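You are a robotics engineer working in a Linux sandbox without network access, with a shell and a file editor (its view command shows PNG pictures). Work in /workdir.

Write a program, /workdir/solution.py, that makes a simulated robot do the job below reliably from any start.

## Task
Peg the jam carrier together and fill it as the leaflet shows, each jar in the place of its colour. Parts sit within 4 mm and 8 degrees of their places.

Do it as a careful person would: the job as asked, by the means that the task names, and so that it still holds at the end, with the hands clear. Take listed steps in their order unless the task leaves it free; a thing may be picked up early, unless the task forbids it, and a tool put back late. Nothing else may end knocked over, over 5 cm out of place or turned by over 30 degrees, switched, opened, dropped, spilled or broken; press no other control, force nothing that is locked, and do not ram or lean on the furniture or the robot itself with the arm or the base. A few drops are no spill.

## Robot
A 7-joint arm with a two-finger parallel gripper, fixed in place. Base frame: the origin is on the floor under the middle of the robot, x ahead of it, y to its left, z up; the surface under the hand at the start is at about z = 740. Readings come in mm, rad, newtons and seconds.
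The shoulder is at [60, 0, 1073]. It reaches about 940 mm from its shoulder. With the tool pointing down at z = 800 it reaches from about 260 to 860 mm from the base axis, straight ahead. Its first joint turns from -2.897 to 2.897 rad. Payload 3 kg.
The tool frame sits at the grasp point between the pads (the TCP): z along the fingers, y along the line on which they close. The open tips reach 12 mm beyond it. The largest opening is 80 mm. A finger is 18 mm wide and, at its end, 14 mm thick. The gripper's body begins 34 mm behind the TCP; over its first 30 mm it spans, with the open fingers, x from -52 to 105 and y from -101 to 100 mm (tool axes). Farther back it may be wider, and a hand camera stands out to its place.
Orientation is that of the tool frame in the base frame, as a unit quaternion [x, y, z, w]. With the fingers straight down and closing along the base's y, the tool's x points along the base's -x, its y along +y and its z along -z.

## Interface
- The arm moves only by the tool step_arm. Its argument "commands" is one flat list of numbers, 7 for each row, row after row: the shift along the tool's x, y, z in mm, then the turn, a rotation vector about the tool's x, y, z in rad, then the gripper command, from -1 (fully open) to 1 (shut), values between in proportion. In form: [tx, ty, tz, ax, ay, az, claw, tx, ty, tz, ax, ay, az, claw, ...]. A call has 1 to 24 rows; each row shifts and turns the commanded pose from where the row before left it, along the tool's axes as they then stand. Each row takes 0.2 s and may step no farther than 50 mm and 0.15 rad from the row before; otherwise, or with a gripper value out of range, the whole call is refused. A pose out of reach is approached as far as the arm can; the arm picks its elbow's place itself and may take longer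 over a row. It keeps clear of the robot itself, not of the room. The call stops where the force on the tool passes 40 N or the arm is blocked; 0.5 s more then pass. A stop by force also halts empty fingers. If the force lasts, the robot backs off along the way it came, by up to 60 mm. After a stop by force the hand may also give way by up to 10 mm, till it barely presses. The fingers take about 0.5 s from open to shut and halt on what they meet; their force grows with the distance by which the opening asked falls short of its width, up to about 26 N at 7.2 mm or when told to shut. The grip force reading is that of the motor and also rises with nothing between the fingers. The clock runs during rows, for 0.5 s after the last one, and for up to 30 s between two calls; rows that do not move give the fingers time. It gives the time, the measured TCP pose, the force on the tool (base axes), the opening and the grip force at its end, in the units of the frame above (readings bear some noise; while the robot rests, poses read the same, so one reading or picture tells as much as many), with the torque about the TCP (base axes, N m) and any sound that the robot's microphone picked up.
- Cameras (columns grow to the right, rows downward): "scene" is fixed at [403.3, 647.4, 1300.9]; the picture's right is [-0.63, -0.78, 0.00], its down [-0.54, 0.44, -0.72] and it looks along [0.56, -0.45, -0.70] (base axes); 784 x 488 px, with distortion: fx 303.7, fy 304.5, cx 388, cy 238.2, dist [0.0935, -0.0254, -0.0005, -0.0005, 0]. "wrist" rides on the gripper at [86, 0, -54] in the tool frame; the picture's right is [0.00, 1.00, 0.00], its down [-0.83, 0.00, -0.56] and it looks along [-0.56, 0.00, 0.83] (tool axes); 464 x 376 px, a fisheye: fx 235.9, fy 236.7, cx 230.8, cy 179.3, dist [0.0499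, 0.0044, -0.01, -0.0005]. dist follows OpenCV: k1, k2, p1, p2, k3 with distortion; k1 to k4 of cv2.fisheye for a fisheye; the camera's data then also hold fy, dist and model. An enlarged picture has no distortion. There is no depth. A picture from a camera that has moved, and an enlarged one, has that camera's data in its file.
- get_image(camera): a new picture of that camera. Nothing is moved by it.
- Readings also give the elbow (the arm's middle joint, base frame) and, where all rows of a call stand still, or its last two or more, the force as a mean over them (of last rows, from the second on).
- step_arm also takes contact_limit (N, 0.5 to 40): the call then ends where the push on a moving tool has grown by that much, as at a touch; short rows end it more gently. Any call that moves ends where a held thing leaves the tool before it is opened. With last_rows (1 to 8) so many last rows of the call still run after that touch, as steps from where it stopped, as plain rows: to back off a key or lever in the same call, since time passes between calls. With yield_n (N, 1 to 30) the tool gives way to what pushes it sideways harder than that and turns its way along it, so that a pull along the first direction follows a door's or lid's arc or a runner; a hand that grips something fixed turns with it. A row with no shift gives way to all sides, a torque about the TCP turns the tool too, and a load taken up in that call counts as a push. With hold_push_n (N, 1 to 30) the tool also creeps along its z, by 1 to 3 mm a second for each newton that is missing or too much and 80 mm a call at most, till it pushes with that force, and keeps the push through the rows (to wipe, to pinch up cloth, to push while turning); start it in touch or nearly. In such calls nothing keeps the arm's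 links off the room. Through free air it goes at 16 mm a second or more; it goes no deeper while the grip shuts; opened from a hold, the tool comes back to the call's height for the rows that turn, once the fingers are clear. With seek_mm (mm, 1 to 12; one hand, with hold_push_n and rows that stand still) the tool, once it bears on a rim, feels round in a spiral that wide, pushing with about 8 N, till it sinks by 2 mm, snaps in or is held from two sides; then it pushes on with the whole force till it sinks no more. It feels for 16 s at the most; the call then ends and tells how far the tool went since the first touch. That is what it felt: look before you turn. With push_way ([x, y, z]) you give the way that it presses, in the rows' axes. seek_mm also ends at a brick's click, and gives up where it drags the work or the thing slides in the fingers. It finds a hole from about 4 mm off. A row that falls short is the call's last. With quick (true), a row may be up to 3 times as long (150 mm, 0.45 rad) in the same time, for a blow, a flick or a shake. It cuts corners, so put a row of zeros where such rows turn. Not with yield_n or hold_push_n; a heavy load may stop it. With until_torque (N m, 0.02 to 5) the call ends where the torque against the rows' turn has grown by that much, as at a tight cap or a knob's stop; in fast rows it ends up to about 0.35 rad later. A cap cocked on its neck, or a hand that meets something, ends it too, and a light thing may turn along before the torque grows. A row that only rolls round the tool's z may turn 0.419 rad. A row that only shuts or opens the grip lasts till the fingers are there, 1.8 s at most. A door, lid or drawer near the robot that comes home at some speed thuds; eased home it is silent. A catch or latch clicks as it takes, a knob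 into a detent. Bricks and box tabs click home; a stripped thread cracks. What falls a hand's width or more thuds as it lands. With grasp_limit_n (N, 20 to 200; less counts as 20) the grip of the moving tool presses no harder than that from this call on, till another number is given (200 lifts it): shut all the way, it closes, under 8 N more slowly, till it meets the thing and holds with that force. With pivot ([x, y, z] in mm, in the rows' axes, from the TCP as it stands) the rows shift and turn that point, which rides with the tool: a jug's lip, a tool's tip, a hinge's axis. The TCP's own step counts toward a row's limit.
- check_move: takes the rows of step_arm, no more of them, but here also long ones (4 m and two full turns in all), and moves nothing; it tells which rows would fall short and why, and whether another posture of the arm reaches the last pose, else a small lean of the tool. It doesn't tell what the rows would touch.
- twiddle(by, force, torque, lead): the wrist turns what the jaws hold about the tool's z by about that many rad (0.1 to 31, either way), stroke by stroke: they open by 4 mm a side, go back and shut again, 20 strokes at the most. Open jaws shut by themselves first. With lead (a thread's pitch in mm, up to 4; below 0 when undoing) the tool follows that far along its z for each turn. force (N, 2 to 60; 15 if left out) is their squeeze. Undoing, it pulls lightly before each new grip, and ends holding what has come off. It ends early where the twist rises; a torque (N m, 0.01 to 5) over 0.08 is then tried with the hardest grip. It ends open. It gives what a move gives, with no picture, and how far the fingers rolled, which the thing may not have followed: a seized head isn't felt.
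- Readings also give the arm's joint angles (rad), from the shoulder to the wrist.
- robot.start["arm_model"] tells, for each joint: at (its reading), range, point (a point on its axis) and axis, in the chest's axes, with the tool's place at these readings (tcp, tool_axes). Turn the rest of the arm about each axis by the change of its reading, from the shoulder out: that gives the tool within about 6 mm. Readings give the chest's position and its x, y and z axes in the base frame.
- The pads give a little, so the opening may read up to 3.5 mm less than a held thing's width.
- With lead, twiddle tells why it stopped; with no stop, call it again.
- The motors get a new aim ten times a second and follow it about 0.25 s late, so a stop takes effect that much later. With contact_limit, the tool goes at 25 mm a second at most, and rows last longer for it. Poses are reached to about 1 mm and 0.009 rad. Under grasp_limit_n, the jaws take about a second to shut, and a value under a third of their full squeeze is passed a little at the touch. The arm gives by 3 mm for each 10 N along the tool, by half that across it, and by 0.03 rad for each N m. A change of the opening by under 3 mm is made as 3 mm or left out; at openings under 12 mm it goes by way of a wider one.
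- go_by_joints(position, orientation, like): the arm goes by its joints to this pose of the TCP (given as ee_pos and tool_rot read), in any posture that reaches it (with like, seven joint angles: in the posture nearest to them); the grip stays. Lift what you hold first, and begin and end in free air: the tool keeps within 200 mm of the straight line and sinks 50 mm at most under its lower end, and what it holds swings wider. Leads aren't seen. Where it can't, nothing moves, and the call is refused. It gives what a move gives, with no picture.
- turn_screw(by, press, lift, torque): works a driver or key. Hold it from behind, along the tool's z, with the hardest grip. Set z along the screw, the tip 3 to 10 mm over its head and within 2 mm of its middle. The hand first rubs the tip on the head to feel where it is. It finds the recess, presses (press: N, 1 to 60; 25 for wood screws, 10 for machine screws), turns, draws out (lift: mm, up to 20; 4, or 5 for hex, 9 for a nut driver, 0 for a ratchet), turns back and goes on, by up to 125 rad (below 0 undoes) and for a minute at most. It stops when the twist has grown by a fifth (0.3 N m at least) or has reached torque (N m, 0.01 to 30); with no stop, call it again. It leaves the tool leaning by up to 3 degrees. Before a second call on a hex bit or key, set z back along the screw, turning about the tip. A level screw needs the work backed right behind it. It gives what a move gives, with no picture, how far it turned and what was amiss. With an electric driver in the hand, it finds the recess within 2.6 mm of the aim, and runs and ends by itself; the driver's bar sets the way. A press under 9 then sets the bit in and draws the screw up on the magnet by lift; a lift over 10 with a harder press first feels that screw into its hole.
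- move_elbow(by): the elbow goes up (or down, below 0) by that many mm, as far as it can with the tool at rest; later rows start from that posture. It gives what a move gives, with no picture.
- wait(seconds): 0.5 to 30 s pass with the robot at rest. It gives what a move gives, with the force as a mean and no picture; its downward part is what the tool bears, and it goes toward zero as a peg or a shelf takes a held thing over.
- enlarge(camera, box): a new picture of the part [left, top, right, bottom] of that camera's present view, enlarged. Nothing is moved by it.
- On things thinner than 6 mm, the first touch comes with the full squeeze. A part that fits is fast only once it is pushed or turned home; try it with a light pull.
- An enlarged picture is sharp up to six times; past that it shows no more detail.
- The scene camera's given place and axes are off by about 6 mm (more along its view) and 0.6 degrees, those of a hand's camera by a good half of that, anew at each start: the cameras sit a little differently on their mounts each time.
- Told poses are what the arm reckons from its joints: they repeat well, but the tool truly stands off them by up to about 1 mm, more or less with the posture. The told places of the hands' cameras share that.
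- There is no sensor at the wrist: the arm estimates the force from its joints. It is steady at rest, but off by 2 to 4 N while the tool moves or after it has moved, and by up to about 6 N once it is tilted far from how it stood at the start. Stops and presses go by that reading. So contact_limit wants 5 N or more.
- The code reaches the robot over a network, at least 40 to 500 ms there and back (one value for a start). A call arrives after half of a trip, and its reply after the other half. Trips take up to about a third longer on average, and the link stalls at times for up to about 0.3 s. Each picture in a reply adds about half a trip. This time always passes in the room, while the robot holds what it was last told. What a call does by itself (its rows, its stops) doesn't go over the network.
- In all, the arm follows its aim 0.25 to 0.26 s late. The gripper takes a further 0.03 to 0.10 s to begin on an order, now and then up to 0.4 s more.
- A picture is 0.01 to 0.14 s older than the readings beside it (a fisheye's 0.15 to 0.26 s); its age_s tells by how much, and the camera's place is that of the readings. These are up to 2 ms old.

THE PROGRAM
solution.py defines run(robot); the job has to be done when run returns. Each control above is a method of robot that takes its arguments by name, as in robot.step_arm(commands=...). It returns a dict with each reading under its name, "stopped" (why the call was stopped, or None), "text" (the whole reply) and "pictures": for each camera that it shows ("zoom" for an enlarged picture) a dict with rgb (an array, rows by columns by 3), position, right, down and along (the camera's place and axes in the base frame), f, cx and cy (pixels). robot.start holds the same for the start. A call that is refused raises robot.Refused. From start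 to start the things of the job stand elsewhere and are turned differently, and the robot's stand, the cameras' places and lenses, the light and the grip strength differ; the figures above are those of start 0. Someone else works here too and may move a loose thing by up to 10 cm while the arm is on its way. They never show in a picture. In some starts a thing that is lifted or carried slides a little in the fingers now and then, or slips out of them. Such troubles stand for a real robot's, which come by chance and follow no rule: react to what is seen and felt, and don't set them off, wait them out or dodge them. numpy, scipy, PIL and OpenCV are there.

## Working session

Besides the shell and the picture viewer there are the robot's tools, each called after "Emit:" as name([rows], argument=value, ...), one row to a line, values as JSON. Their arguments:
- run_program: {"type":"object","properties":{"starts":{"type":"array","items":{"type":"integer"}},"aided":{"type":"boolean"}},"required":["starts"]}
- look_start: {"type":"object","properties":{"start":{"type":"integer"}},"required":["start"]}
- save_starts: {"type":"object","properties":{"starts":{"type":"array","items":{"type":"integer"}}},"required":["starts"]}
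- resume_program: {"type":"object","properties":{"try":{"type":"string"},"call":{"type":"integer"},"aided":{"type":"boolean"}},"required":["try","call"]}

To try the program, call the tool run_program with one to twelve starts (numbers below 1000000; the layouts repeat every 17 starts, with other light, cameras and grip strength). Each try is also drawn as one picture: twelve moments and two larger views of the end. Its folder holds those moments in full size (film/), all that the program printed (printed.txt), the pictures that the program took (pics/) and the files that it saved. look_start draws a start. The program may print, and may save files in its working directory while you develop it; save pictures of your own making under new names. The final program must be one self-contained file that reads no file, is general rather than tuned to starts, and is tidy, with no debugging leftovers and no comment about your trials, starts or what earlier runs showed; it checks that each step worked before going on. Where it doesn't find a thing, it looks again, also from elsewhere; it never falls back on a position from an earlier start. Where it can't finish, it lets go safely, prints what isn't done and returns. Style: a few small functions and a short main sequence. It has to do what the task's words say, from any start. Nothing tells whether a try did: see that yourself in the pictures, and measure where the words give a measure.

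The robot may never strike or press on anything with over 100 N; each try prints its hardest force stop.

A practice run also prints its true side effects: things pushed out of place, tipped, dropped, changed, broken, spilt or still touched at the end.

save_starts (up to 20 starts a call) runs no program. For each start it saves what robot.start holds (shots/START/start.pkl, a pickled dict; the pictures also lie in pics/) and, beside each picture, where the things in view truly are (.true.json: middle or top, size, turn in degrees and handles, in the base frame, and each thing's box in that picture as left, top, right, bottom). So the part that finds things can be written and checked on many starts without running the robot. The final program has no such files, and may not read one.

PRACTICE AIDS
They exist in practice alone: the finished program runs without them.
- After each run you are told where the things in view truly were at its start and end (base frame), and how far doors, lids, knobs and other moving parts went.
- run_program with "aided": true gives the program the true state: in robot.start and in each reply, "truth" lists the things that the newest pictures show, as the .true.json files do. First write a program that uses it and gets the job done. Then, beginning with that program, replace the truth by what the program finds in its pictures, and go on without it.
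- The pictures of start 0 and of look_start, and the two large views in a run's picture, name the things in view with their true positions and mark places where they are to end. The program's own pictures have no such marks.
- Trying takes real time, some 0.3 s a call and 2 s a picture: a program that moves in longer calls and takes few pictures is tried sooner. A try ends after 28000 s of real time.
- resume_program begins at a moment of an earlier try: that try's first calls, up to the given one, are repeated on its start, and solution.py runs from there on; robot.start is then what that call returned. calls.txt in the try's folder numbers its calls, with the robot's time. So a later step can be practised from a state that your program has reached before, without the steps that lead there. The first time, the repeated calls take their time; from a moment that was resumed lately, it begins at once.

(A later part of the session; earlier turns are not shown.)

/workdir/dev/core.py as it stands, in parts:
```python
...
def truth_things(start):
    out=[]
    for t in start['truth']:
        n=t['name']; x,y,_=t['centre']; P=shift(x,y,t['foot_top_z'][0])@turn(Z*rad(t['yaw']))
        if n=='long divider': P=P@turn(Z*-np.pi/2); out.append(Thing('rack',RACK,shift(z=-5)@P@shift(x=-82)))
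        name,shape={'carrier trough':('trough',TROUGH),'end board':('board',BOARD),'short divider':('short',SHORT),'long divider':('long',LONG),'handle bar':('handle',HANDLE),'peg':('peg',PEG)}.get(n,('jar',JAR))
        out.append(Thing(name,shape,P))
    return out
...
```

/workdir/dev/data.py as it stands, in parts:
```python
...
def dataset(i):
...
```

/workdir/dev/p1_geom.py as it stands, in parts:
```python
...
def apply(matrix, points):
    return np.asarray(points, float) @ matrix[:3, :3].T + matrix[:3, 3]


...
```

```bash
cd /workdir/dev; cat p3_arm.py p4_cell.py p5_find.py dbg.py
```

```text
# ---------------------------------------------------------------- the arm

DOWN = pose(axes=np.diag([-1.0, 1.0, -1.0]))
FOREARM = 64.0
SWING = 2.25  # the first joint stays this side of the camera post


class Trouble(Exception):
    """A step did not go as planned."""


def tool_pose(reading):
    return pose(reading["ee_pos"], Rotation.from_quat(reading["tool_rot"]).as_matrix())


class Kinematics:
    """The arm's joint model, to tell beforehand which poses it reaches well."""

    def __init__(self, start):
        model = start["arm_model"]
        chest = pose(start["chest position"], np.transpose(start["chest axes"]))
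        self.at, self.limits = np.array(model["at"]), np.array(model["range"]).T
        self.limits[:, 0] = np.clip(self.limits[:, 0], -SWING, SWING)
        self.points, self.axes = apply(chest, model["point"]), unit(np.array(model["axis"]) @ chest[:3, :3].T)
        self.tool, self.shoulder = tool_pose(start), self.points[0]

    def forward(self, joints):
        """Tool poses for rows of joint angles, with each joint's point and axis."""
        motion, points, axes = np.tile(np.eye(4), (len(joints), 1, 1)), [], []
        for point, axis, angles in zip(self.points, self.axes, (joints - self.at).T):
            points.append(motion[:, :3, :3] @ point + motion[:, :3, 3])
            axes.append(motion[:, :3, :3] @ axis)
            hinge = np.tile(np.eye(4), (len(joints), 1, 1))
            hinge[:, :3, :3] = Rotation.from_rotvec(angles[:, None] * axis).as_matrix()
            hinge[:, :3, 3] = point - hinge[:, :3, :3] @ point
            motion = motion @ hinge
        return motion @ self.tool, np.stack(points, 1), np.stack(axes, 1)

    def solve(self, tools, like=None):
        """Elbow-up joint angles for tool poses, and the strain of each: 0 is easy, inf is out of reach."""
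        tools = np.array(tools)
        joints = np.tile([0, 0.2, 0, 2.0, 0, 1.0, 0] if like is None else like, (len(tools), 1))
        if like is None:
            joints[:, 0] = bearing((tools[:, :3, 3] - 200 * tools[:, :3, 2] - self.shoulder).T)
            twist = np.arctan2(-tools[:, 1, 0] - tools[:, 0, 1], tools[:, 1, 1] - tools[:, 0, 0])
            middle = self.limits[:, 6].mean()
            joints[:, 6] = middle + wrap(joints[:, 0] - twist - middle)
        for _ in range(25):
            reached, points, axes = self.forward(joints)
            error = np.hstack([(tools - reached)[:, :3, 3] / 300, Rotation.from_matrix(
                tools[:, :3, :3] @ reached[:, :3, :3].transpose(0, 2, 1)).as_rotvec()])
            columns = np.concatenate([np.cross(axes, reached[:, None, :3, 3] - points) / 300, axes], -1)
            stiffness = np.diag([1, 1, 30, 1, 1, 1, 1]) * 0.002
            pull = columns @ error[..., None] - (0.004 * joints * np.eye(7)[2])[..., None]
            step = np.linalg.solve(columns @ columns.transpose(0, 2, 1) + stiffness, pull)[..., 0]
            joints = np.clip(joints + np.clip(step, -0.4, 0.4), *self.limits)
        room = np.minimum(joints - self.limits[0], self.limits[1] - joints)
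        room[:, 3] = np.minimum(room[:, 3] + 0.06, joints[:, 3] - 0.5)
        strain = (np.clip(1 - room / 0.45, 0, 1) ** 2).sum(1) + 0.1 * joints[:, 4] ** 2
        return joints, np.where((norm(error, axis=1) < 0.006) & (room.min(1) > 0.08), strain, np.inf)

    def forearm(self, joints):
        """Centres of balls, FOREARM in radius, that hold the wrist and the forearm."""
        _, points, axes = self.forward(joints)
        wrist, across, back = points[:, 5], axes[:, 5], unit(points[:, 3] - points[:, 5])
        return np.stack([wrist + side * across + along * back
                         for side, along in product((-60, 0, 60), (0, 80, 170, 260))], 1)


class Arm:
    """Moves the tool along straight lines, keeps track of its aim and takes wrist pictures."""

    def __init__(self, robot):
        self.robot, self.reading = robot, robot.start
        self.kinematics = Kinematics(robot.start)
        self.aim, self.opening = self.tool, 80.0
        self.lens = robot.start["pictures"]["wrist"]
        self.camera = inv(self.tool) @ told_pose(self.lens)
        self.mount = Thing("camera mount", None, pose())

    @property
    def tool(self):
        return tool_pose(self.reading)

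    @property
    def width(self):
        return self.reading["grip_width"]

    @property
    def joints(self):
        return np.array(self.reading["joint angles"])

    def follow(self, poses, pace=30.0, swing=0.12, **options):
        """Runs through poses, at most so many mm and rad a row; returns why it stopped, or None."""
        rows, here, claw = [], self.aim, 1 - self.opening / 40
        for goal in poses:
            count = int(max(norm((goal - here)[:3, 3]) / pace, norm(rotvec(inv(here) @ goal)) / swing)) + 1
            for way in [blend(here, goal, (k + 1) / count) for k in range(count)]:
                step, here = inv(here) @ way, way
                rows.append((way, [*step[:3, 3], *rotvec(step), claw]))
        for first in range(0, len(rows), 24):
            batch = rows[first:first + 24]
            self.reading = self.robot.step_arm(commands=[float(n) for _, row in batch for n in row], **options)
            self.aim = batch[-1][0]
            if self.reading["stopped"] or norm((self.aim - self.tool)[:3, 3]) > 12:
                self.aim = self.tool
                return self.reading["stopped"] or "it fell short"
        return None

    def go(self, *poses, **options):
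        stopped = self.follow(poses, **options)
        if stopped:
            raise Trouble(f"the arm stopped: {stopped}")

    def swing(self, goal, joints):
        """Goes by the joints to a pose in free air, in stages if it is far round."""
        stages = np.linspace(self.joints, joints, int(abs(joints - self.joints)[:6].max() / 0.9) + 2)[1:]
        for tool, like in zip([*self.kinematics.forward(stages)[0][:-1], goal], stages):
            quaternion = Rotation.from_matrix(tool[:3, :3]).as_quat()
            try:
                self.reading = self.robot.go_by_joints(
                    position=tool[:3, 3].tolist(), orientation=quaternion.tolist(), like=like.tolist())
            except self.robot.Refused as refusal:
                raise Trouble(f"a pose was refused: {refusal}")
            self.aim = self.tool if self.reading["stopped"] else tool
            if self.reading["stopped"]:
                raise Trouble(f"the arm stopped: {self.reading['stopped']}")

    def jaws(self, opening, **options):
        self.opening = float(np.clip(opening, 0, 80))
        self.follow([self.aim], **options)
        return self.width

    def rest(self):
        self.reading = self.robot.wait(seconds=0.5)
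        return np.array(self.reading["wrist_force"])

    def picture(self, points, margin=10):
        """An enlarged wrist picture that holds the points, as far as the lens allows."""
        self.rest()
        local = apply(inv(self.tool @ self.camera), points)
        angle = np.arctan2(norm(local[:, :2], axis=1), local[:, 2])[:, None]
        pixels = unit(local[:, :2]) * angle * (1 + self.lens["dist"][0] * angle ** 2) * self.lens["f"]
        low, high = np.clip([pixels.min(0) - margin, pixels.max(0) + margin], -170, 170)
        half = max(*(high - low) / 2, 36)
        middle = np.clip((low + high) / 2, half - 170, 170 - half) + (self.lens["cx"], self.lens["cy"])
        frame = [int(n) for n in (*middle - half, *middle + half)]
        picture = self.robot.enlarge(camera="wrist", box=frame)["pictures"]["zoom"]
        return View(picture, self.tool, self.width, self.mount)


# ---------------------------------------------------------------- moving among the things

def gaps(shape, places, things, far=30.0):
    """For each pose of the shape and each thing: the distance between them, up to far."""
    result, backs = np.full((len(places), len(things)), far), inv(places)
    middles, low, high = places[:, :3, :3] @ shape.middle + places[:, :3, 3], *shape.bounds
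    for j, thing in enumerate(things):
        points = apply(thing.pose, thing.shape.skin)
        apart = np.maximum(points.min(0) - middles, middles - points.max(0)).max(1)
        for i in np.flatnonzero(apart < shape.radius + far):
            local = apply(backs[i], points)
            near = local[((local > low - far) & (local < high + far)).all(1)]
            if len(near):
                result[i, j] = min(far, shape.depth(near).min())
    return result


def above_table(shape, places):
    return (places[:, 2, :3] @ shape.corners.T).min(1) + places[:, 2, 3] - TABLE


class Cell:
    """The arm together with what is known of the things on the table."""

    def __init__(self, robot):
        self.arm = Arm(robot)
        self.things = []
        self.held = self.grip = None

    def named(self, name):
        return [thing for thing in self.things if thing.name == name]

    def others(self, *leave_out):
        return [thing for thing in self.things if thing not in leave_out and not thing.lost]

    def blockers(self, view, *leave_out):
        return [(thing.shape, view.tool @ inv(self.grip) if thing is self.held else thing.pose)
                for thing in self.others(*leave_out)]

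    def room(self, tools, joints, opening, things):
        """For each tool pose: how far the arm stays from each thing and, last, from the table."""
        parts = [(shape, tools @ place) for shape, place in hand_parts(pose(), opening)]
        if self.held:
            parts.append((self.held.shape, tools @ inv(self.grip)))
        result = np.min([np.column_stack([gaps(*part, things), above_table(*part)]) for part in parts], 0)
        balls = self.arm.kinematics.forearm(joints)
        tops = [apply(thing.pose, thing.shape.corners)[:, 2].max() for thing in things]
        for j, thing in enumerate(things):
            if balls[..., 2].min() < tops[j] + FOREARM + 30:
                reach = KDTree(apply(thing.pose, thing.shape.skin)).query(balls, distance_upper_bound=100)[0]
                result[:, j] = np.minimum(result[:, j], reach.min(1) - FOREARM)
        result[:, -1] = np.minimum(result[:, -1], balls[..., 2].min(1) - FOREARM - TABLE)
        return result

    def travel(self, goal):
        """Goes up, across at the lowest clear height and down to a pose in free air."""
        arm, solve, things = self.arm, self.arm.kinematics.solve, self.others(self.held)
        levels = min(arm.aim[2, 3], goal[2, 3]) + np.arange(0, 340, 20)
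        starts, ends = ([shift(z=max(0, level - tool[2, 3])) @ tool for level in levels] for tool in (arm.aim, goal))
        (firsts, _), (lasts, strain) = solve(starts, arm.joints), solve(ends, solve([goal])[0][0])
        for start, end, first, last in zip(*(np.array(a)[strain < np.inf] for a in (starts, ends, firsts, lasts))):
            sweep = abs(last - first) @ (700, 600, 400, 450, 250, 300, 200)
            joints = np.linspace(first, last, int(sweep / 30) + 2)
            if self.room(arm.kinematics.forward(joints)[0], joints, arm.width, things).min() > min(22, 4 + sweep / 10):
                if start[2, 3] > arm.aim[2, 3]:
                    arm.go(start)
                arm.swing(end, last)
                if end[2, 3] > goal[2, 3]:
                    arm.go(goal)
                return
        raise Trouble("there is no clear way")

    def look_at(self, point, distance, headings=np.arange(12) * np.pi / 6, slants=(34, 20, 48), prefer=None):
        """Brings the camera to face a point from a clear pose that is easy to reach."""
        arm = self.arm
        cameras = [shift(*point) @ turn(Z * way) @ turn(Y * -rad(slant)) @ DOWN @ turn(Z * np.pi / 2)
                   @ shift(z=-distance) for way, slant in product(headings, slants)]
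        tools = np.array(cameras) @ inv(arm.camera)
        joints, costs = arm.kinematics.solve(tools)
        costs += 0.4 * (np.arange(len(tools)) % len(slants)) + 0.15 * norm(joints - arm.joints, axis=1)
        costs[self.room(tools, joints, arm.width, self.others(self.held)).min(1) < 22] = np.inf
        for thing in self.others(self.held, prefer) if prefer else ():
            for k, camera in enumerate(cameras):
                back = inv(thing.pose)
                costs[k] += 3 * thing.shape.hides(apply(back, [point]), apply(back, camera[:3, 3]))[0]
        if costs.min() == np.inf:
            raise Trouble("there is no place to look from")
        self.travel(tools[costs.argmin()])


# ---------------------------------------------------------------- finding things

class Chart:
    """Several pictures flattened onto level planes, to scan a stretch of table for shapes."""
    STEP = 4

    def __init__(self, views, centre, radius):
        self.views, line = views, np.arange(-radius, radius, self.STEP / 2, dtype=np.float32)
        self.grid = np.dstack([*np.meshgrid(centre[0] + line, centre[1] + line), np.zeros((len(line),) * 2)])
        self.flat = {}

    def flattened(self, height):
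        """For each picture: the pixels on a level, with eight edge maps and a map of dark spots."""
        if height not in self.flat:
            self.flat[height] = []
            for view in self.views:
                pixels = np.float32(view.project(self.grid + (TABLE + height) * Z))
                maps = edge_maps(view.sample(view.tones, pixels), 1)[:, ::2, ::2]
                pixels = pixels[::2, ::2]
                self.flat[height].append((pixels, np.float16([*maps, view.sample(darkness(view), pixels)])))
        return self.flat[height]

    def layer(self, height, masks):
        total, count = 0.1, 0.4
        for view, mask, (pixels, maps) in zip(self.views, masks, self.flattened(height)):
            free = np.float32(view.sample(mask, pixels))
            total, count = total + maps * free, count + free
        return np.pad(total / count, ((0, 0), (60, 60), (60, 60)))

    def scan(self, marks, rest, yaws, known, count):
        """The best poses for marks (points, and the directions of edges there) where no known thing shows."""
        points, tangents = marks
        masks = [view.without(known) for view in self.views]
        layers = {height: self.layer(height, masks) for height in np.unique(points[:, 2])}
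        size = len(self.grid) // 2
        best, angles = np.zeros((2, size, size), np.float32)
        for yaw in yaws:
            cells = np.round(apply(turn(Z * yaw), points) / self.STEP).astype(int) + 60
            maps = np.where(tangents.any(1), sector(apply(turn(Z * (yaw + np.pi / 2)), tangents)), 8)
            score = np.zeros_like(best)
            for (x, y, _), height, k in zip(cells, points[:, 2], maps):
                score += layers[height][k, y:y + size, x:x + size]
            angles[score > best], best = yaw, np.maximum(best, score)
        peaks = np.argwhere((best == cv2.dilate(best, np.ones((5, 5)))) & (best > 0.3 * len(points)))
        peaks = peaks[np.argsort(-best[tuple(peaks.T)])[:count]]
        self.dbg = best / len(points); self.sc = [round(float(best[y, x]) / len(points), 2) for y, x in peaks]
        return [on_table(*self.grid[2 * y, 2 * x, :2], angles[y, x]) @ rest for y, x in peaks]


def darkness(view):
    """How much darker each pixel is than its surroundings (0 to 1)."""
    light = np.log(cv2.GaussianBlur(np.float32(view.rgb[..., 1]), (0, 0), 0.8) + 4)
    disc = cv2.getStructuringElement(cv2.MORPH_ELLIPSE, (25, 25))
    return np.clip(cv2.morphologyEx(light, cv2.MORPH_BLACKHAT, disc) / 0.5, 0, 1)


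def top_edges(shape, rest, most=100):
    """The level edges that show from above when a shape lies so."""
    points, tangents = apply(rest, shape.points), shape.tangents @ rest[:3, :3].T
    seen = ~shape.hides(apply(inv(rest), points + 0.3 * Z), apply(inv(rest), 1e6 * Z))
    keep = np.flatnonzero(seen & (abs(tangents[:, 2]) < 0.01) & (points[:, 2] > 4))
    keep = keep[::len(keep) // most + 1]
    points[:, 2] = np.round(points[:, 2] / 6) * 6
    return points[keep], tangents[keep]


# ---- DEV ONLY
import pickle, time, os, sys, traceback
np.set_printoptions(precision=2, suppress=True, linewidth=200)
_n=[0]
def draw(view, items, tag='', blockers=()):
    im=cv2.resize(view.rgb,None,fx=1.5,fy=1.5,interpolation=cv2.INTER_CUBIC)
    for (shape,place),col in zip(items,[(0,255,0),(0,255,255),(255,0,255)]*9):
        for q in view.outline(shape,place,[i for i in items if i[1] is not place])[1]:
            cv2.circle(im,(int((q[0]*1.5+.25)*4),int((q[1]*1.5+.25)*4)),3,col,-1,cv2.LINE_AA,2)
    cv2.putText(im,f'{_n[0]} {tag}',(4,18),0,.6,(255,255,255),2)
    cv2.imwrite(f'dbg_{_n[0]:03d}.jpg',im[...,::-1]); _n[0]+=1
def rel(a,b):
    d=inv(a)@b; return np.r_[d[:3,3],np.degrees(rotvec(d))]
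def truth_things(start):
    out=[]
    for t in start['truth']:
        n=t['name']; x,y,_=t['centre']; P=shift(x,y,t['foot_top_z'][0])@turn(Z*rad(t['yaw']))
        if n=='long divider': P=P@turn(Z*-np.pi/2); out.append(Thing('rack',RACK,shift(z=-5)@P@shift(x=-82)))
        name,shape={'carrier trough':('trough',TROUGH),'end board':('board',BOARD),'short divider':('short',SHORT),'long divider':('long',LONG),'handle bar':('handle',HANDLE),'peg':('peg',PEG)}.get(n,('jar',JAR))
        out.append(Thing(name,shape,P))
    return out
def save_state(cell,tag):
    a=cell.arm
    pickle.dump(dict(things=[(t.name,t.pose,t.seat) for t in cell.things],mount=a.mount.pose,camera=a.camera,aim=a.aim,opening=a.opening),open(f'state_{tag}.pkl','wb'))
    print('STATE',tag,a.reading['clock'])
```

```bash
cd /workdir/dev; cat e1.py e3.py e4.py e5.py data.py t5.py; grep -n "^def " util.py
```

```text
def gripat(point,closing,approach):
    return pose(point,np.column_stack([np.cross(closing,approach),closing,approach]))
def leaning(point,closing,lean,flip):
    # approach straight down, turned about the closing axis by lean
    return gripat(point,closing*flip,turn(closing*lean)[:3,:3]@-Z)
def choose(cell,thing,grips,routes,opening,release):
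    arm=cell.arm; pts=skin(cell.others(thing)); best=[]
    opts=[(g,c,r) for g,c in grips for r in routes]
    _,s=arm.kinematics.solve([t for g,c,r in opts for t in (thing.pose@g,r[0]@g,r[-1]@g)])
    for (g,c,r),st in zip(opts,s.reshape(-1,3).sum(1)):
        if np.isfinite(st):
            a=cell.clearance([shift(z=h)@thing.pose@g for h in (0,20,50)],opening,pts); b=cell.clearance([p@g for p in r]+[shift(z=h)@r[-1]@g for h in (20,50)],release,pts)
            if min(a,b)>0: best.append((st+c+3/(1+a)+3/(1+b),g,r,a,b))
    best.sort(key=lambda b:b[0]); print('choose',thing.name,len(best),[best[0][i] for i in (0,3,4)] if best else None)
    return best[0][1:3] if best else None
def take(cell,thing,g,opening,up=60):
    arm=cell.arm
    arm.jaws(opening); cell.travel(shift(z=up)@thing.pose@g)
    v=arm.picture(apply(thing.pose,thing.shape.corners))
    old=thing.pose
    thing.pose,sc=fit(thing.shape,thing.pose,[v],cell.blockers(v,thing),STANDING if thing.name!='board' else (5,5,.01,.01,.01,.1)); draw(v,[(thing.shape,thing.pose)],'hover'); print(' hover',rel(old,thing.pose),round(sc,2))
    arm.go(shift(z=20)@thing.pose@g); arm.go(thing.pose@g,pace=5,contact_limit=10)
    w=arm.jaws(0); F=arm.rest(); print(' width',w,arm.reading['finger_force'],F)
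    cell.held,cell.grip=thing,inv(thing.pose)@arm.tool
    arm.go(shift(z=20)@arm.aim,pace=5); arm.go(shift(z=30)@arm.aim); print(' lifted',arm.rest(),arm.width)
INHAND=(3,.6,3,.02,.1,.02)
def inhand(cell,v):
    t=cell.held; old=cell.grip
    p,sc=fit(t.shape,v.tool@inv(cell.grip),[v],cell.blockers(v,t),INHAND,v.tool); cell.grip=inv(p)@v.tool; t.pose=p
    print(' inhand',rel(cell.grip,old),round(sc,2),end='')
def both(cell,trough,pts,tag):
    v=cell.arm.picture(pts); old=trough.pose
    if cell.held: inhand(cell,v)
    P,sc=fit(TROUGH,trough.pose,[v],cell.blockers(v,trough),(20,20,.3,.001,.001,.3))
    for t in cell.things:
        if t.seat is not None: t.pose=P@inv(old)@t.pose
    trough.pose=P
    print(' trough',rel(old,P),round(sc,2), 'held in trough',rel(P,cell.held.pose) if cell.held else '')
    draw(v,[(TROUGH,P)]+[(t.shape,t.pose) for t in cell.things if t is cell.held or t.seat is not None],tag)
    return v
def drop(cell,release,seat):
    arm=cell.arm; t=cell.held; t.pose=arm.tool@inv(cell.grip); t.seat=seat; cell.held=None
    arm.jaws(release); arm.go(shift(z=15)@arm.aim,pace=5); arm.go(shift(z=45)@arm.aim)
def check(cell,trough,t,pts):
    v=both(cell,trough,pts,'after')
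    t.pose,sc=fit(t.shape,t.pose,[v],cell.blockers(v,t),(2,2,2,.05,.05,.05)); print(' RESULT',t.name,rel(trough.pose,t.pose),round(sc,2))
def calib(cell,trough):
    arm=cell.arm; views=[]; b=bearing(trough.pose[:3,3])
    for h,d,sl in ((0,380,20),(1.6,330,34),(-1.6,330,34),(0,260,10)):
        cell.look_at(trough.middle,d,[b+h],[sl,sl-10,sl+10]); views.append(arm.picture(apply(trough.pose,TROUGH.corners)))
    old=trough.pose; trough.pose=calibrate(arm.mount,TROUGH,trough.pose,views); print('mount',rel(pose(),arm.mount.pose),rel(old,trough.pose))
def boards(cell,trough):
    arm=cell.arm
    for board,side in zip(sorted(cell.named('board'),key=lambda t:norm(t.middle-trough.middle)),(0,np.pi)):
        grips=[(leaning((0,0,151),Y,0,f),0) for f in (1,-1)]
        end=turn(Z*side); opts=[]
        routes=[[trough.pose@end@shift(x,0,z)@turn(Z*k) for x,z in ((155,40),(155,0),(108,0))] for k in (0,np.pi)]
        for r in routes:
            gs=[(g,c) for g,c in grips if (inv(trough.pose@end)@r[-1]@g)[0,0]<0]
            o=choose(cell,board,gs,[r],62,52)
            if o: opts.append(o)
        g,r=opts[0]; seat=inv(trough.pose)@r[-1]
        take(cell,board,g,62)
        v=arm.picture(apply(arm.tool@inv(cell.grip),BOARD.corners)); inhand(cell,v); draw(v,[(BOARD,board.pose)],'held')
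        at=lambda x,z:trough.pose@end@shift(x,0,z)@inv(end)@seat@cell.grip
        cell.travel(at(47,40))
        pts=apply(trough.pose@end,box(80,160,-77,77,0,60))
        both(cell,trough,pts,'above'); arm.go(at(47,4),pace=10); both(cell,trough,pts,'low')
        arm.go(at(47,.4),at(42,.4),at(30,.4),pace=2); both(cell,trough,pts,'in'); print(arm.reading['wrist_force'])
        arm.go(at(-1.5,.3),pace=3); both(cell,trough,pts,'home'); print(arm.reading['wrist_force'])
        drop(cell,52,seat); check(cell,trough,board,apply(board.pose,BOARD.corners))

def load_state(robot,path):
    d=pickle.load(open(path,'rb')); st=pickle.load(open('/workdir/shots/%s/start.pkl'%path.split('start')[1].split('/')[0],'rb'))
    now=robot.start; robot.start=st; cell=Cell(robot); a=cell.arm; a.reading=robot.wait(seconds=.5)
    a.aim,a.opening,a.mount.pose=d['aim'],d['opening'],d['mount']
    for n,p,seat in d['things']:
        t=Thing(n,globals()[n.upper()],p); t.seat=seat; cell.things.append(t)
    return cell
def peg_grips():
    out=[]
    for deg in (20,30,45):
        a=rad(deg); off=9*np.cos(a)+11*np.sin(a)-7
        for sgn in (1,-1):
            for f in (1,-1):
                g=leaning((sgn*off,0,44),Y,sgn*a,f); out.append((g,(deg-20)/30+(0 if g[2,0]<0 else .5)))
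    return out
def pegs(cell,trough,holes):
    arm=cell.arm
    for x,y,z in holes:
        seats=[shift(x,y,z)@turn(Z*k) for k in (0,np.pi)]
        for peg in sorted([t for t in cell.named('peg') if t.seat is None],key=lambda t:norm(t.middle-apply(trough.pose,(x,y,z)))):
            o=choose(cell,peg,peg_grips(),[[trough.pose@shift(z=30)@s,trough.pose@s] for s in seats],34,24)
            if o: break
        else: print('no peg'); return
        g,r=o; seat=inv(trough.pose)@r[-1]
        take(cell,peg,g,34)
        at=lambda z:trough.pose@shift(z=z)@seat@cell.grip
        cell.travel(shift(*trough.pose[:3,0]*np.sign(x)*6)@at(60))
        pts=lambda:apply(trough.pose,box(x-30,x+30,y-40,y+40,z,z+70))
        both(cell,trough,pts(),'above'); arm.go(at(40),at(25),pace=8); both(cell,trough,pts(),'low')
        print(arm.follow([at(24),at(12)],pace=2,contact_limit=8)); both(cell,trough,pts(),'in'); print(arm.reading['wrist_force'])
        print(arm.follow([at(-3)],pace=2,contact_limit=15)); both(cell,trough,pts(),'home'); print(arm.reading['wrist_force'])
        arm.go(at(0.3)); drop(cell,24,seat); check(cell,trough,peg,pts())
def dividers(cell,trough,jobs):
    arm=cell.arm
    for name,seat0 in jobs:
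        part=[t for t in cell.named(name) if t.seat is None][0]
        if name=='short': grips=[(leaning((0,sg*y,29),X,-sg*rad(d),f),d/60+y/100) for sg in (1,-1) for y,d in ((35,30),(45,15),(52,0)) for f in (1,-1)]
        else: grips=[(leaning((0,y,29),X,0,f),abs(y)/100) for y in (-20,-12,12,20) for f in (1,-1)]
        g,r=choose(cell,part,grips,[[trough.pose@shift(z=40)@s,trough.pose@s] for s in (seat0,seat0@turn(Z*np.pi))],24,16); print(rel(pose(),g))
        seat=inv(trough.pose)@r[-1]
        take(cell,part,g,24)
        at=lambda z:trough.pose@shift(z=z)@seat@cell.grip
        cell.travel(at(70))
        pts=lambda:apply(trough.pose@seat,part.shape.corners*[1,1.1,2])
        both(cell,trough,pts(),'above'); arm.go(at(39),pace=8); both(cell,trough,pts(),'low')
        print(arm.follow([at(38),at(28)],pace=2,contact_limit=5)); both(cell,trough,pts(),'in'); print(arm.reading['wrist_force'])
        print(arm.follow([at(14)],pace=2,contact_limit=5)); both(cell,trough,pts(),'in'); print(arm.reading['wrist_force'])
        print(arm.follow([at(-1)],pace=2,contact_limit=6)); both(cell,trough,pts(),'home'); print(arm.reading['wrist_force'])
        drop(cell,16,seat); check(cell,trough,part,pts())
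def both(cell,trough,pts,tag):
    v=cell.arm.picture(pts); old=trough.pose
    if cell.held: inhand(cell,v)
    bl=cell.blockers(v,trough,*[t for t in cell.things if t.seat is not None and t.name!='board'])
    P=search(TROUGH,yawed(old,rad([-1,0,1])),[v],6,1.0,bl)[0][1]
    P,sc=fit(TROUGH,P,[v],cell.blockers(v,trough),(20,20,.3,.001,.001,.3))
    for t in cell.things:
        if t.seat is not None: t.pose=P@inv(old)@t.pose
    trough.pose=P
    print(' trough',rel(old,P),round(sc,2), 'held in trough',rel(P,cell.held.pose) if cell.held else '')
    draw(v,[(TROUGH,P)]+[(t.shape,t.pose) for t in cell.things if t is cell.held or t.seat is not None],tag)
    return v
def refit_boards(cell,trough,v):
    for b in cell.named('board'):
        p=search(BOARD,[b.pose],[v],5,1.0,cell.blockers(v,b))[0][1]
        b.pose,sc=fit(BOARD,p,[v],cell.blockers(v,b),(5,5,.3,.003,.03,.05),p); print(' board',rel(trough.pose,b.pose),round(sc,2))
def push(cell,trough):
    arm=cell.arm
    for b in cell.named('board'):
        end=turn(Z*(0 if (inv(trough.pose)@b.pose)[0,3]>0 else np.pi))
        a=rad(30); reach=9*np.cos(a)+11*np.sin(a)
        at=lambda x,z:trough.pose@end@leaning((114+reach+x,0,z),Y,a,1)
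        if (inv(trough.pose@end)@at(0,0))[0,0]<0: at=lambda x,z:trough.pose@end@leaning((114+reach+x,0,z),Y,a,-1)
        print('clear',cell.clearance([at(15,45)],0,skin(cell.others())))
        arm.jaws(0); cell.travel(at(25,100)); pts=apply(trough.pose@end,box(80,160,-77,77,0,60))
        refit_boards(cell,trough,both(cell,trough,pts,'prepush'))
        arm.go(at(12,42),pace=10); print(arm.follow([at(-2,42)],pace=2,contact_limit=10),arm.reading['wrist_force']); arm.go(at(12,42),at(25,100),pace=15)
        refit_boards(cell,trough,both(cell,trough,pts,'pushed'))
def run(robot):
    cell=load_state(robot,'/workdir/runs/011_start0/state_boards.pkl'); trough=cell.named('trough')[0]
    cell.look_at(trough.middle,380,slants=(10,20)); v=both(cell,trough,apply(trough.pose,box(-150,150,-80,80,0,162)),'all'); refit_boards(cell,trough,v)
    push(cell,trough); save_state(cell,'boards')
    pegs(cell,trough,[(x,y,2) for x in (-122.5,122.5) for y in (-45,45)]); save_state(cell,'pegs')
def snap(cell,tag,pts):
    c=cell.arm.robot.start['pictures']['scene']; q=apply(inv(told_pose(c)),pts); uv=q[:,:2]/q[:,2:]*c['f']+(c['cx'],c['cy'])
    lo,hi=uv.min(0)-25,uv.max(0)+25
    im=cell.arm.robot.enlarge(camera='scene',box=[int(max(0,lo[0])),int(max(0,lo[1])),int(min(783,hi[0])),int(min(487,hi[1]))])['pictures']['zoom']['rgb']
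    cv2.imwrite(f'snap_{tag}.jpg',im[...,::-1])
def run(robot):
    cell=Cell(robot); arm=cell.arm; cell.things=truth_things(robot.start); trough=cell.named('trough')[0]
    calib(cell,trough)
    # handle
    h=cell.named('handle')[0]
    grips=[(leaning((s*133,0,13.5),Y,s*rad(10),f),0) for s in (1,-1) for f in (1,-1)]
    grips=[(leaning((s*133,0,13.5),Y,s*rad(d),f),0) for s in (1,-1) for f in (1,-1) for d in (0,10,15)]; grips=[(g,g[2,0]*3) for g,c in grips]
    g,r=choose(cell,h,grips,[[h.pose]],40,40); p0=h.pose; take(cell,h,g,40)
    for k in range(2):
        v=arm.picture(apply(arm.tool@inv(cell.grip),HANDLE.corners)); inhand(cell,v); draw(v,[(HANDLE,h.pose)],'held'); print(rel(p0,h.pose)); snap(cell,f'handle{k}',apply(h.pose,HANDLE.corners))
        arm.go(shift(z=80)@arm.aim,shift(z=80,x=60)@arm.aim,arm.aim,pace=30)
    arm.go(shift(z=2)@p0@g,pace=10); drop(cell,40,None)
    # jar
    j=cell.named('jar')[0]; g,r=choose(cell,j,[(turn(Z*k*np.pi/6)@leaning((0,0,57),Y,0,1),0) for k in range(12)],[[j.pose]],70,70); p0=j.pose
    take(cell,j,g,70); print('F',arm.rest()); v=arm.picture(apply(arm.tool@inv(cell.grip),JAR.corners)); draw(v,[(JAR,arm.tool@inv(cell.grip))],'held')
    arm.go(shift(z=.5)@p0@g,pace=8); drop(cell,70,None)
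    # peg
    pegs_=[p for p in cell.named('peg') if p.pose[2,3]<741]
    for peg in sorted(pegs_,key=lambda p:norm(p.middle[:2]))[:3]:
        o=choose(cell,peg,peg_grips(),[[peg.pose]],34,34)
        if not o: continue
        g,r=o; take(cell,peg,g,34); p0=peg.pose
        v=arm.picture(apply(arm.tool@inv(cell.grip),PEG.corners)); inhand(cell,v); draw(v,[(PEG,peg.pose)],'held')
        arm.go(shift(z=10)@p0@cell.grip,pace=10); print(arm.follow([shift(z=-.5)@p0@cell.grip],pace=2,contact_limit=5)); print(arm.rest())
        drop(cell,34,None); v=arm.picture(apply(p0,PEG.corners)); draw(v,[(PEG,p0)],'stood')
    # trough
    grips=[(leaning((0,s*72,42),Y,0,f),0) for s in (1,-1) for f in (1,-1)]
    goal=shift(*-unit(trough.pose[:3,3]*[1,1,0])*30)@trough.pose@turn(Z*rad(-35))
    g,r=choose(cell,trough,grips,[[trough.pose]],34,34); p0=trough.pose
    take(cell,trough,g,34); arm.go(shift(z=40)@arm.aim,pace=10); print('F',arm.rest(),arm.reading['torque'])
    v=arm.picture(apply(arm.tool@inv(cell.grip),TROUGH.corners)); pp,sc=fit(TROUGH,v.tool@inv(cell.grip),[v],(),(3,1,3,.1,.1,.05),v.tool,(8,5,3,2,1)); print('sag',rel(v.tool@inv(cell.grip),pp),sc); draw(v,[(TROUGH,pp)],'held'); snap(cell,'trough',apply(pp,TROUGH.corners))
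    arm.go(shift(z=90)@goal@g,pace=10,swing=.05); print(arm.follow([shift(z=0)@goal@g],pace=4,contact_limit=12)); drop(cell,34,None)
    cell.look_at(goal[:3,3],380); v=arm.picture(apply(goal,TROUGH.corners)); draw(v,[(TROUGH,goal)],'put')
def keep(v): return dict(rgb=v.rgb,f=v.f,cx=v.centre[0],cy=v.centre[1],position=v.told[:3,3],right=v.told[:3,0],down=v.told[:3,1],along=v.told[:3,2],tool=v.tool)
def wide(arm):
    cam=arm.tool@arm.camera
    return arm.picture(apply(cam,[(-300,-300,100),(300,300,100)]))
def run(robot):
    cell=Cell(robot); arm=cell.arm; cell.things=truth_things(robot.start); trough=cell.named('trough')[0]
    cell.things=[t for t in cell.things if t.name!='peg' or t.pose[2,3]<741]
    out=dict(survey=[],cal=[],pegs=[],extra=[]); sh=arm.kinematics.shoulder*[1,1,0]
    b0=bearing(cell.named('board')[0].middle-sh); print([(t['name'],t['size']) for t in robot.start['truth']][:0])
    try:
        for d in (10,-14,-38,-62,-86):
            b=b0+rad(d)
            cam=shift(*sh)@turn(Z*b)@shift(385,0,TABLE+420)@turn(Y*-rad(28))@DOWN@turn(Z*np.pi/2)
            cell.travel(cam@inv(arm.camera)); out['survey'].append(keep(wide(arm)))
        views=[]; b=bearing(trough.pose[:3,3]-sh)
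        for h,d,sl in ((0,380,20),(1.6,330,34),(-1.6,330,34),(0,260,10)):
            cell.look_at(trough.middle,d,[b+h,b+h*.7],[sl,sl-10,sl+10]); views.append(arm.picture(apply(trough.pose,TROUGH.corners))); out['cal'].append(keep(views[-1]))
        old=trough.pose; trough.pose=calibrate(arm.mount,TROUGH,trough.pose,views); print('mount',rel(pose(),arm.mount.pose),rel(old,trough.pose)); out['mount']=arm.mount.pose
        for peg in sorted(cell.named('peg'),key=lambda p:bearing(p.middle)):
            b=bearing(peg.middle-sh)
            try: cell.look_at(peg.middle,330,b+rad([0,30,-30,60,-60]),(45,35),prefer=peg)
            except Trouble as t: print(t); continue
            out['pegs'].append(keep(arm.picture(peg.middle+box(-45,45,-45,45,-27,30))))
    except Trouble as t: print(t)
    out['truth']=robot.get_image(camera='wrist')['truth']
    pickle.dump(out,open('data.pkl','wb'))
from core import *
import json,glob
from util import mont
def dataset(i):
    f=sorted(glob.glob(f'/workdir/runs/01[56]_start{i}/data.pkl'))[-1]; d=pickle.load(open(f,'rb'))
    mount=Thing('m',None,d['mount'])
    for k in ('survey','cal','pegs'): d[k]=[View(p,p['tool'],80,mount) for p in d[k]]
    tr={}
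    for cam in ('scene','wrist'):
        for t in json.load(open(f'/workdir/shots/{i}/pics/000_{cam}.true.json'))['things']: tr[(t['name'],tuple(t['centre']))]=t
    for t in d.get('truth',[]): tr[(t['name'],tuple(t['centre']))]=t
    d['truth']=list(tr.values()); d['mount']=mount
    return d
from data import *
for i in map(int,sys.argv[1:]):
    d=dataset(i); T=truth_things(d); V=d['survey']; t0=time.time()
    c=np.mean([v.at_height(v.centre,0) for v in V],0); ch=Chart(V,c,760); known=[]
    for name,sh,sym,n in (('trough',TROUGH,2,1),('rack',RACK,2,1),('block',BLOCK,2,1),('jar',JAR,0,6),('handle',HANDLE,2,1)):
        m=top_edges(sh,pose()); yaws=np.arange(0,2*np.pi/sym,4/sh.radius) if sym else [0]
        G=ch.scan(m,pose(),yaws,known,n+2); out=[]
        for g in G:
            p=search(sh,yawed(g,rad([-1,0,1]) if sym else [0]),V,slides(4,2),2,[(k.shape,k.pose) for k in known])[0]
            p,sc=fit(sh,p,V,[(k.shape,k.pose) for k in known]); out.append((sc,p))
        tr=[t for t in T if t.name==name]
        print(i,name,ch.sc,[round(float(s),2) for s,_ in out],[int(min([norm((t.pose-p)[:2,3]) for t in tr]+[999])) for _,p in out],round(time.time()-t0,1))
        known+=[Thing(name,sh,p) for s,p in sorted(out,key=lambda o:-o[0])[:n]]
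        if name=='rack': known+=[t for t in T if t.name in('board','short','long')]
    G=ch.scan((np.outer([12,24,36,48],Z),np.zeros((4,3))),pose(),[0],known,14)
    print(i,'peg',ch.sc,[int(min([norm((t.pose-p)[:2,3]) for t in T if t.name=='peg'])) for p in G],round(time.time()-t0,1))
3:def load(path):
8:def axes(c):
11:def proj(c,P):
24:def ray(c,uv):
32:def onz(c,uv,z):
34:def mont(ims,out,cols=2,scale=1):
43:def frame(x,y,z,deg):
45:def ortho(c,T,ua,va,ur,vr,w,res=0.25,grid=10):
57:def tri(obs):
```

View /workdir/start0/pics/000_scene.png

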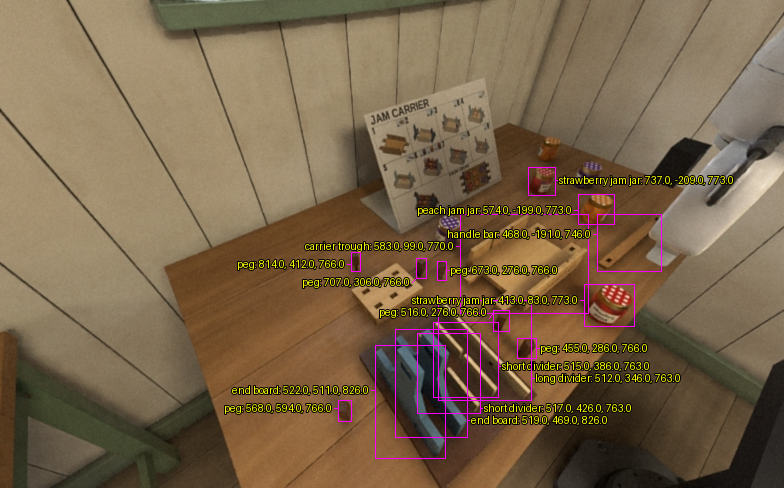

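```bash
cd /workdir/dev; cat p1_geom.py p2_view.py p3_arm.py p4_cell.py p5_find.py dbg.py > core.py; cat > t6.py <<'E'
from data import *
ims=[]
for i in range(17):
    d=dataset(i); im=np.full((520,440,3),255,np.uint8)
    P=lambda p:np.int32(np.stack([220-(p[...,1])*.25*1+ (0),470-(p[...,0])*.4],-1)*[1,1])
    P=lambda p:np.int32(np.stack([260-(p[...,1])*.28,400-(p[...,0])*.28],-1))
    for r in (260,860): cv2.circle(im,tuple(P(np.array([0,0.])).tolist()),int(r*.28),(200,200,200))
    for t in truth_things(d):
        col=dict(trough=(0,140,200),board=(200,100,0),jar=(0,0,255),peg=(0,0,0),handle=(0,150,0)).get(t.name,(128,128,128))
        for pc in apply(t.pose,t.shape.pieces): cv2.polylines(im,[cv2.convexHull(P(pc))],True,col)
    cv2.putText(im,str(i),(5,130),0,.8,0,2); ims.append(im[100:])
    print(i,sorted(set(t['name'] for t in d['truth']))[:0],len(d['truth']),[ (int(np.hypot(*t['centre'][:2]))) for t in d['truth'] if t['name']=='peg'],[ (int(np.hypot(*t['centre'][:2]))) for t in d['truth'] if 'jar' in t['name']])
ims.append(ims[0]*0)
cv2.imwrite('/tmp/lay.png',np.vstack([np.hstack(ims[k:k+5]) for k in (0,5,10)]+[np.hstack(ims[15:18]+[ims[-1]]*2)]))
E
python t6.py
```

```text
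0 [] 16 [537, 821, 585, 912, 727, 770] [421, 766, 607]
1 [] 16 [810, 809, 603, 598, 772, 697] [942, 815, 670]
2 [] 16 [832, 806, 787, 659, 453, 882] [849, 628, 839]
3 [] 16 [656, 775, 548, 678, 760, 637] [904, 662, 809]
4 [] 16 [487, 722, 576, 806, 744, 546] [945, 638, 712]
5 [] 16 [683, 753, 760, 809, 682, 718] [600, 847, 822]
6 [] 16 [634, 776, 671, 737, 756, 881] [704, 897, 605]
7 [] 16 [789, 688, 750, 783, 742, 914] [832, 675, 731]
8 [] 16 [756, 557, 686, 690, 686, 625] [600, 743, 708]
9 [] 16 [856, 737, 632, 846, 813, 681] [822, 599, 841]
10 [] 16 [738, 713, 680, 760, 462, 559] [589, 757, 872]
11 [] 16 [821, 736, 807, 916, 694, 788] [739, 801, 546]
12 [] 16 [876, 811, 716, 796, 737, 711] [701, 456, 679]
13 [] 16 [738, 671, 712, 824, 776, 824] [611, 900, 770]
14 [] 16 [819, 808, 744, 408, 716, 736] [570, 784, 705]
15 [] 16 [717, 702, 756, 688, 718, 680] [646, 911, 744]
16 [] 16 [772, 832, 732, 629, 756, 712] [776, 896, 761]
```

View /tmp/lay.png

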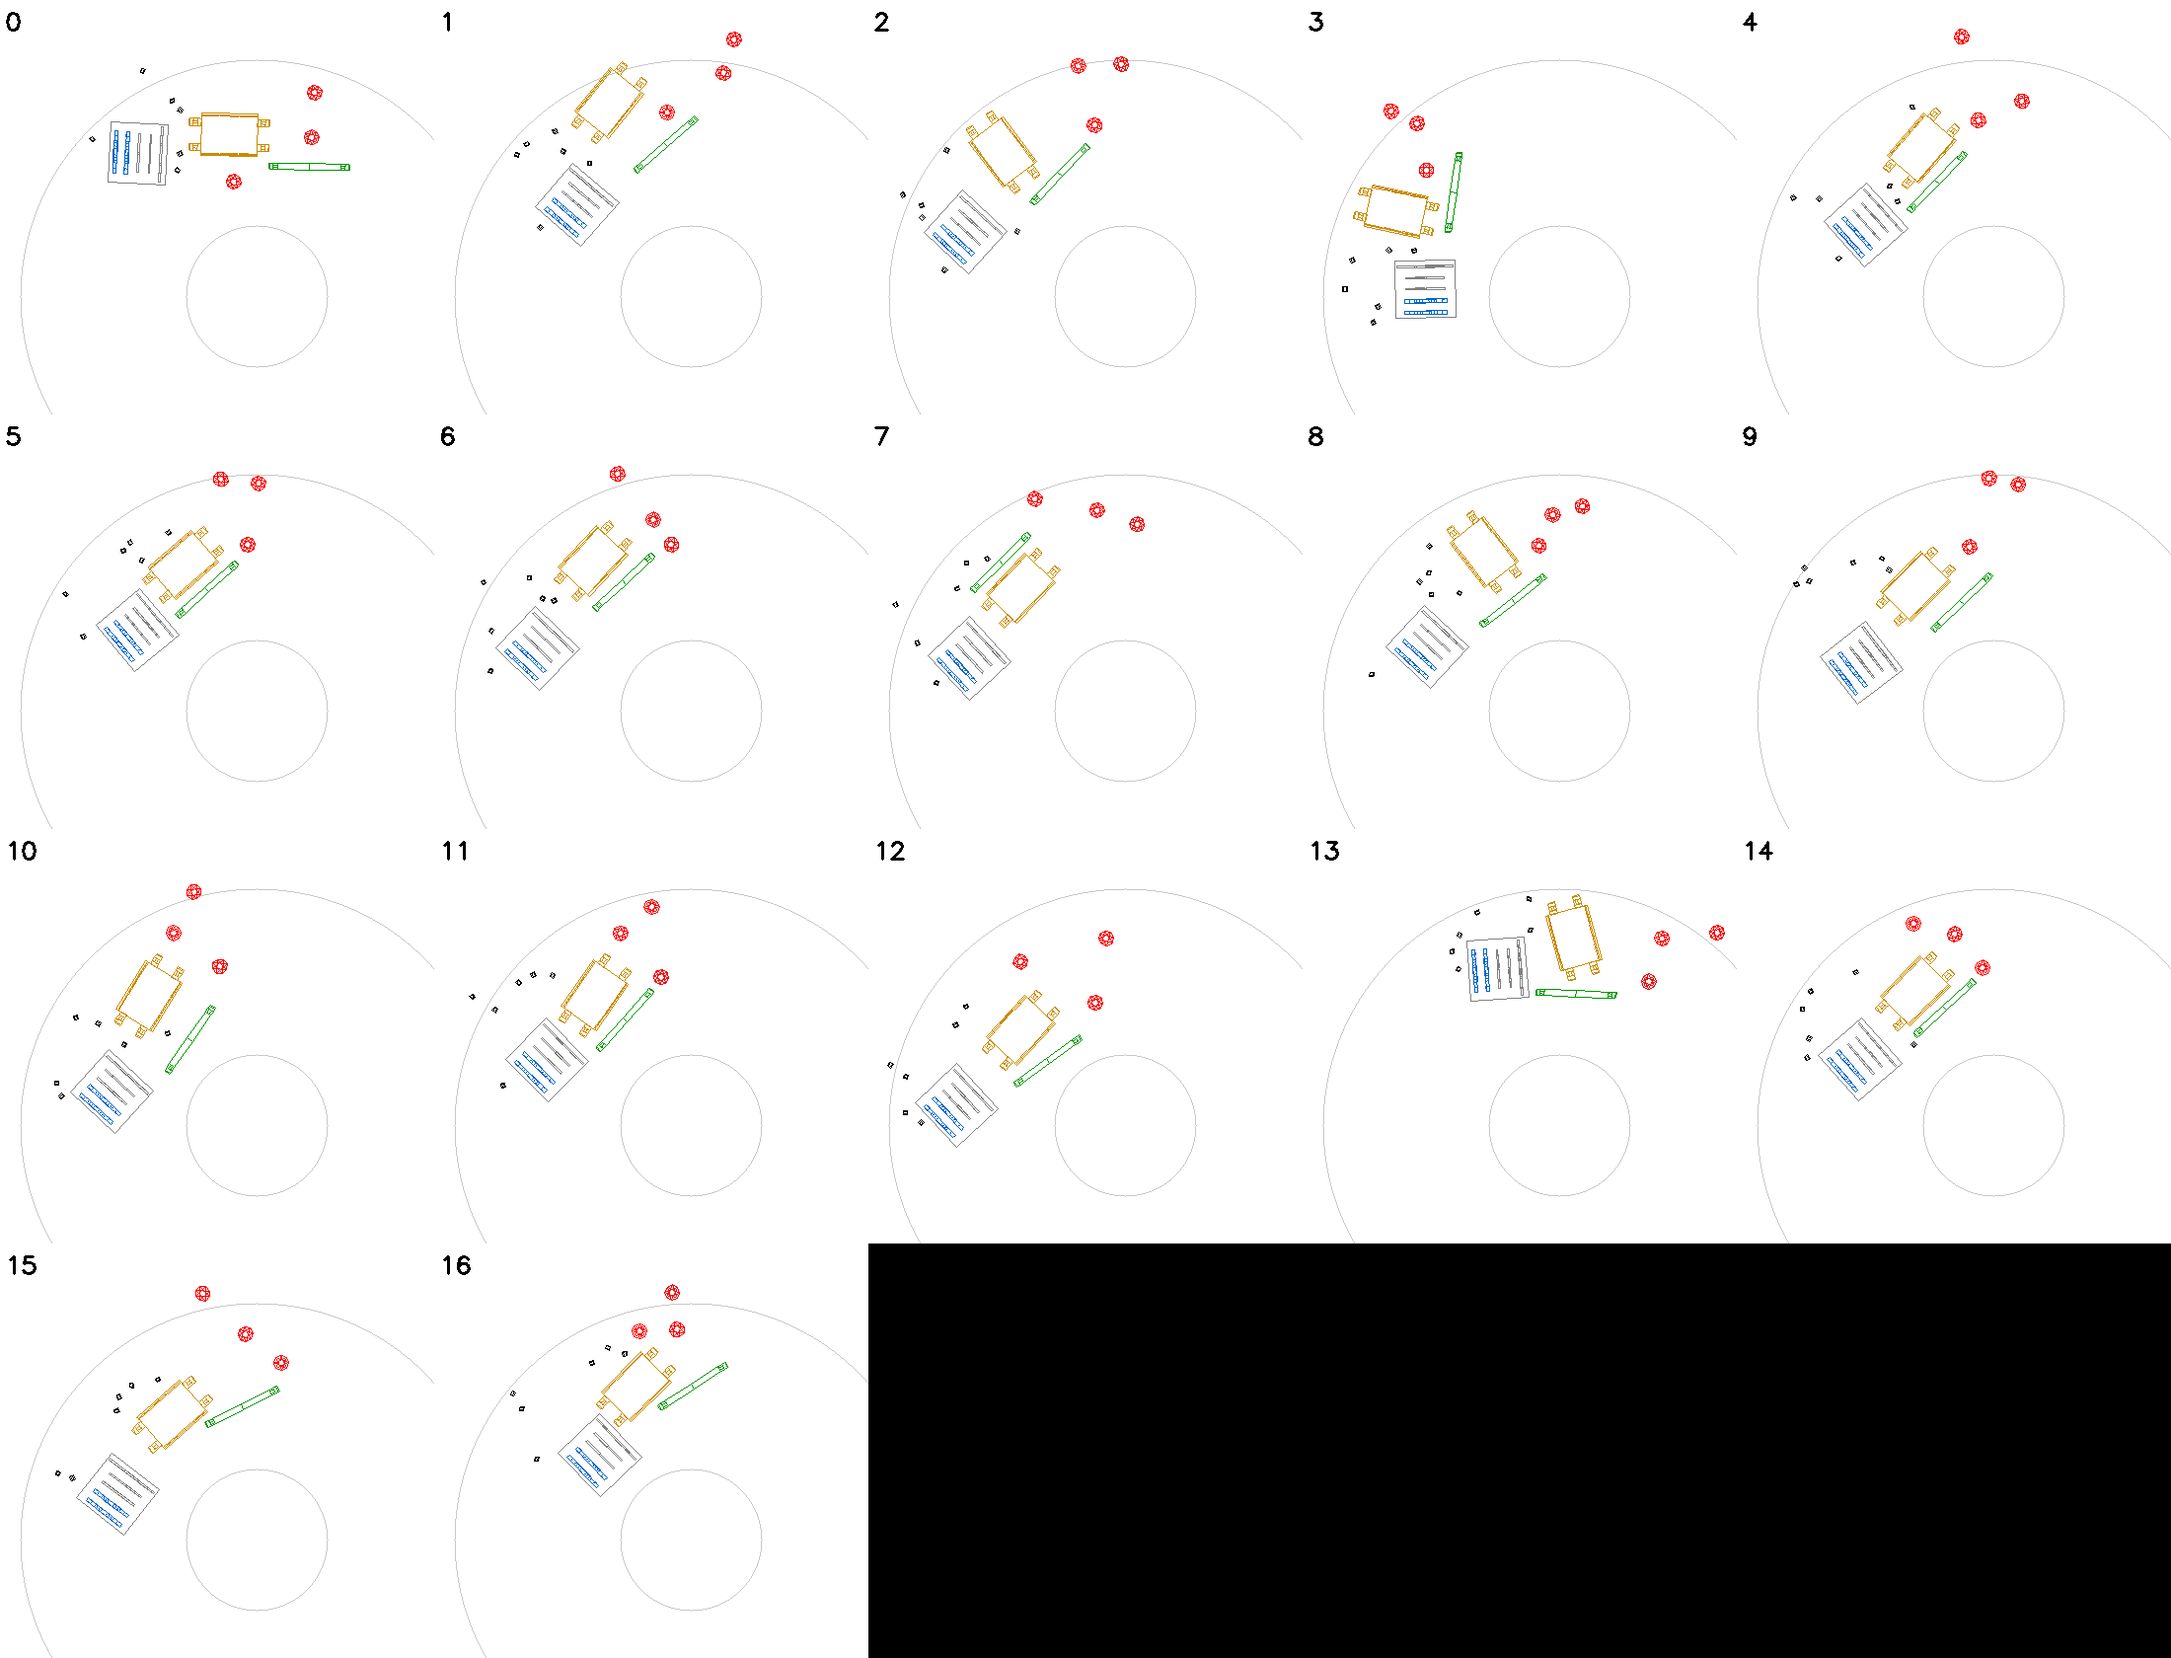

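```bash
cd /workdir/dev; cat > t7.py <<'E'
from data import *
ims=[]
for i in map(int,sys.argv[1:]):
    d=dataset(i); ims.append(np.hstack([v.rgb[...,::-1] for v in d['survey'][:4]]))
cv2.imwrite('/tmp/a.jpg',np.vstack(ims))
E
python t7.py 2 9 7
```

```text
(no output)
```

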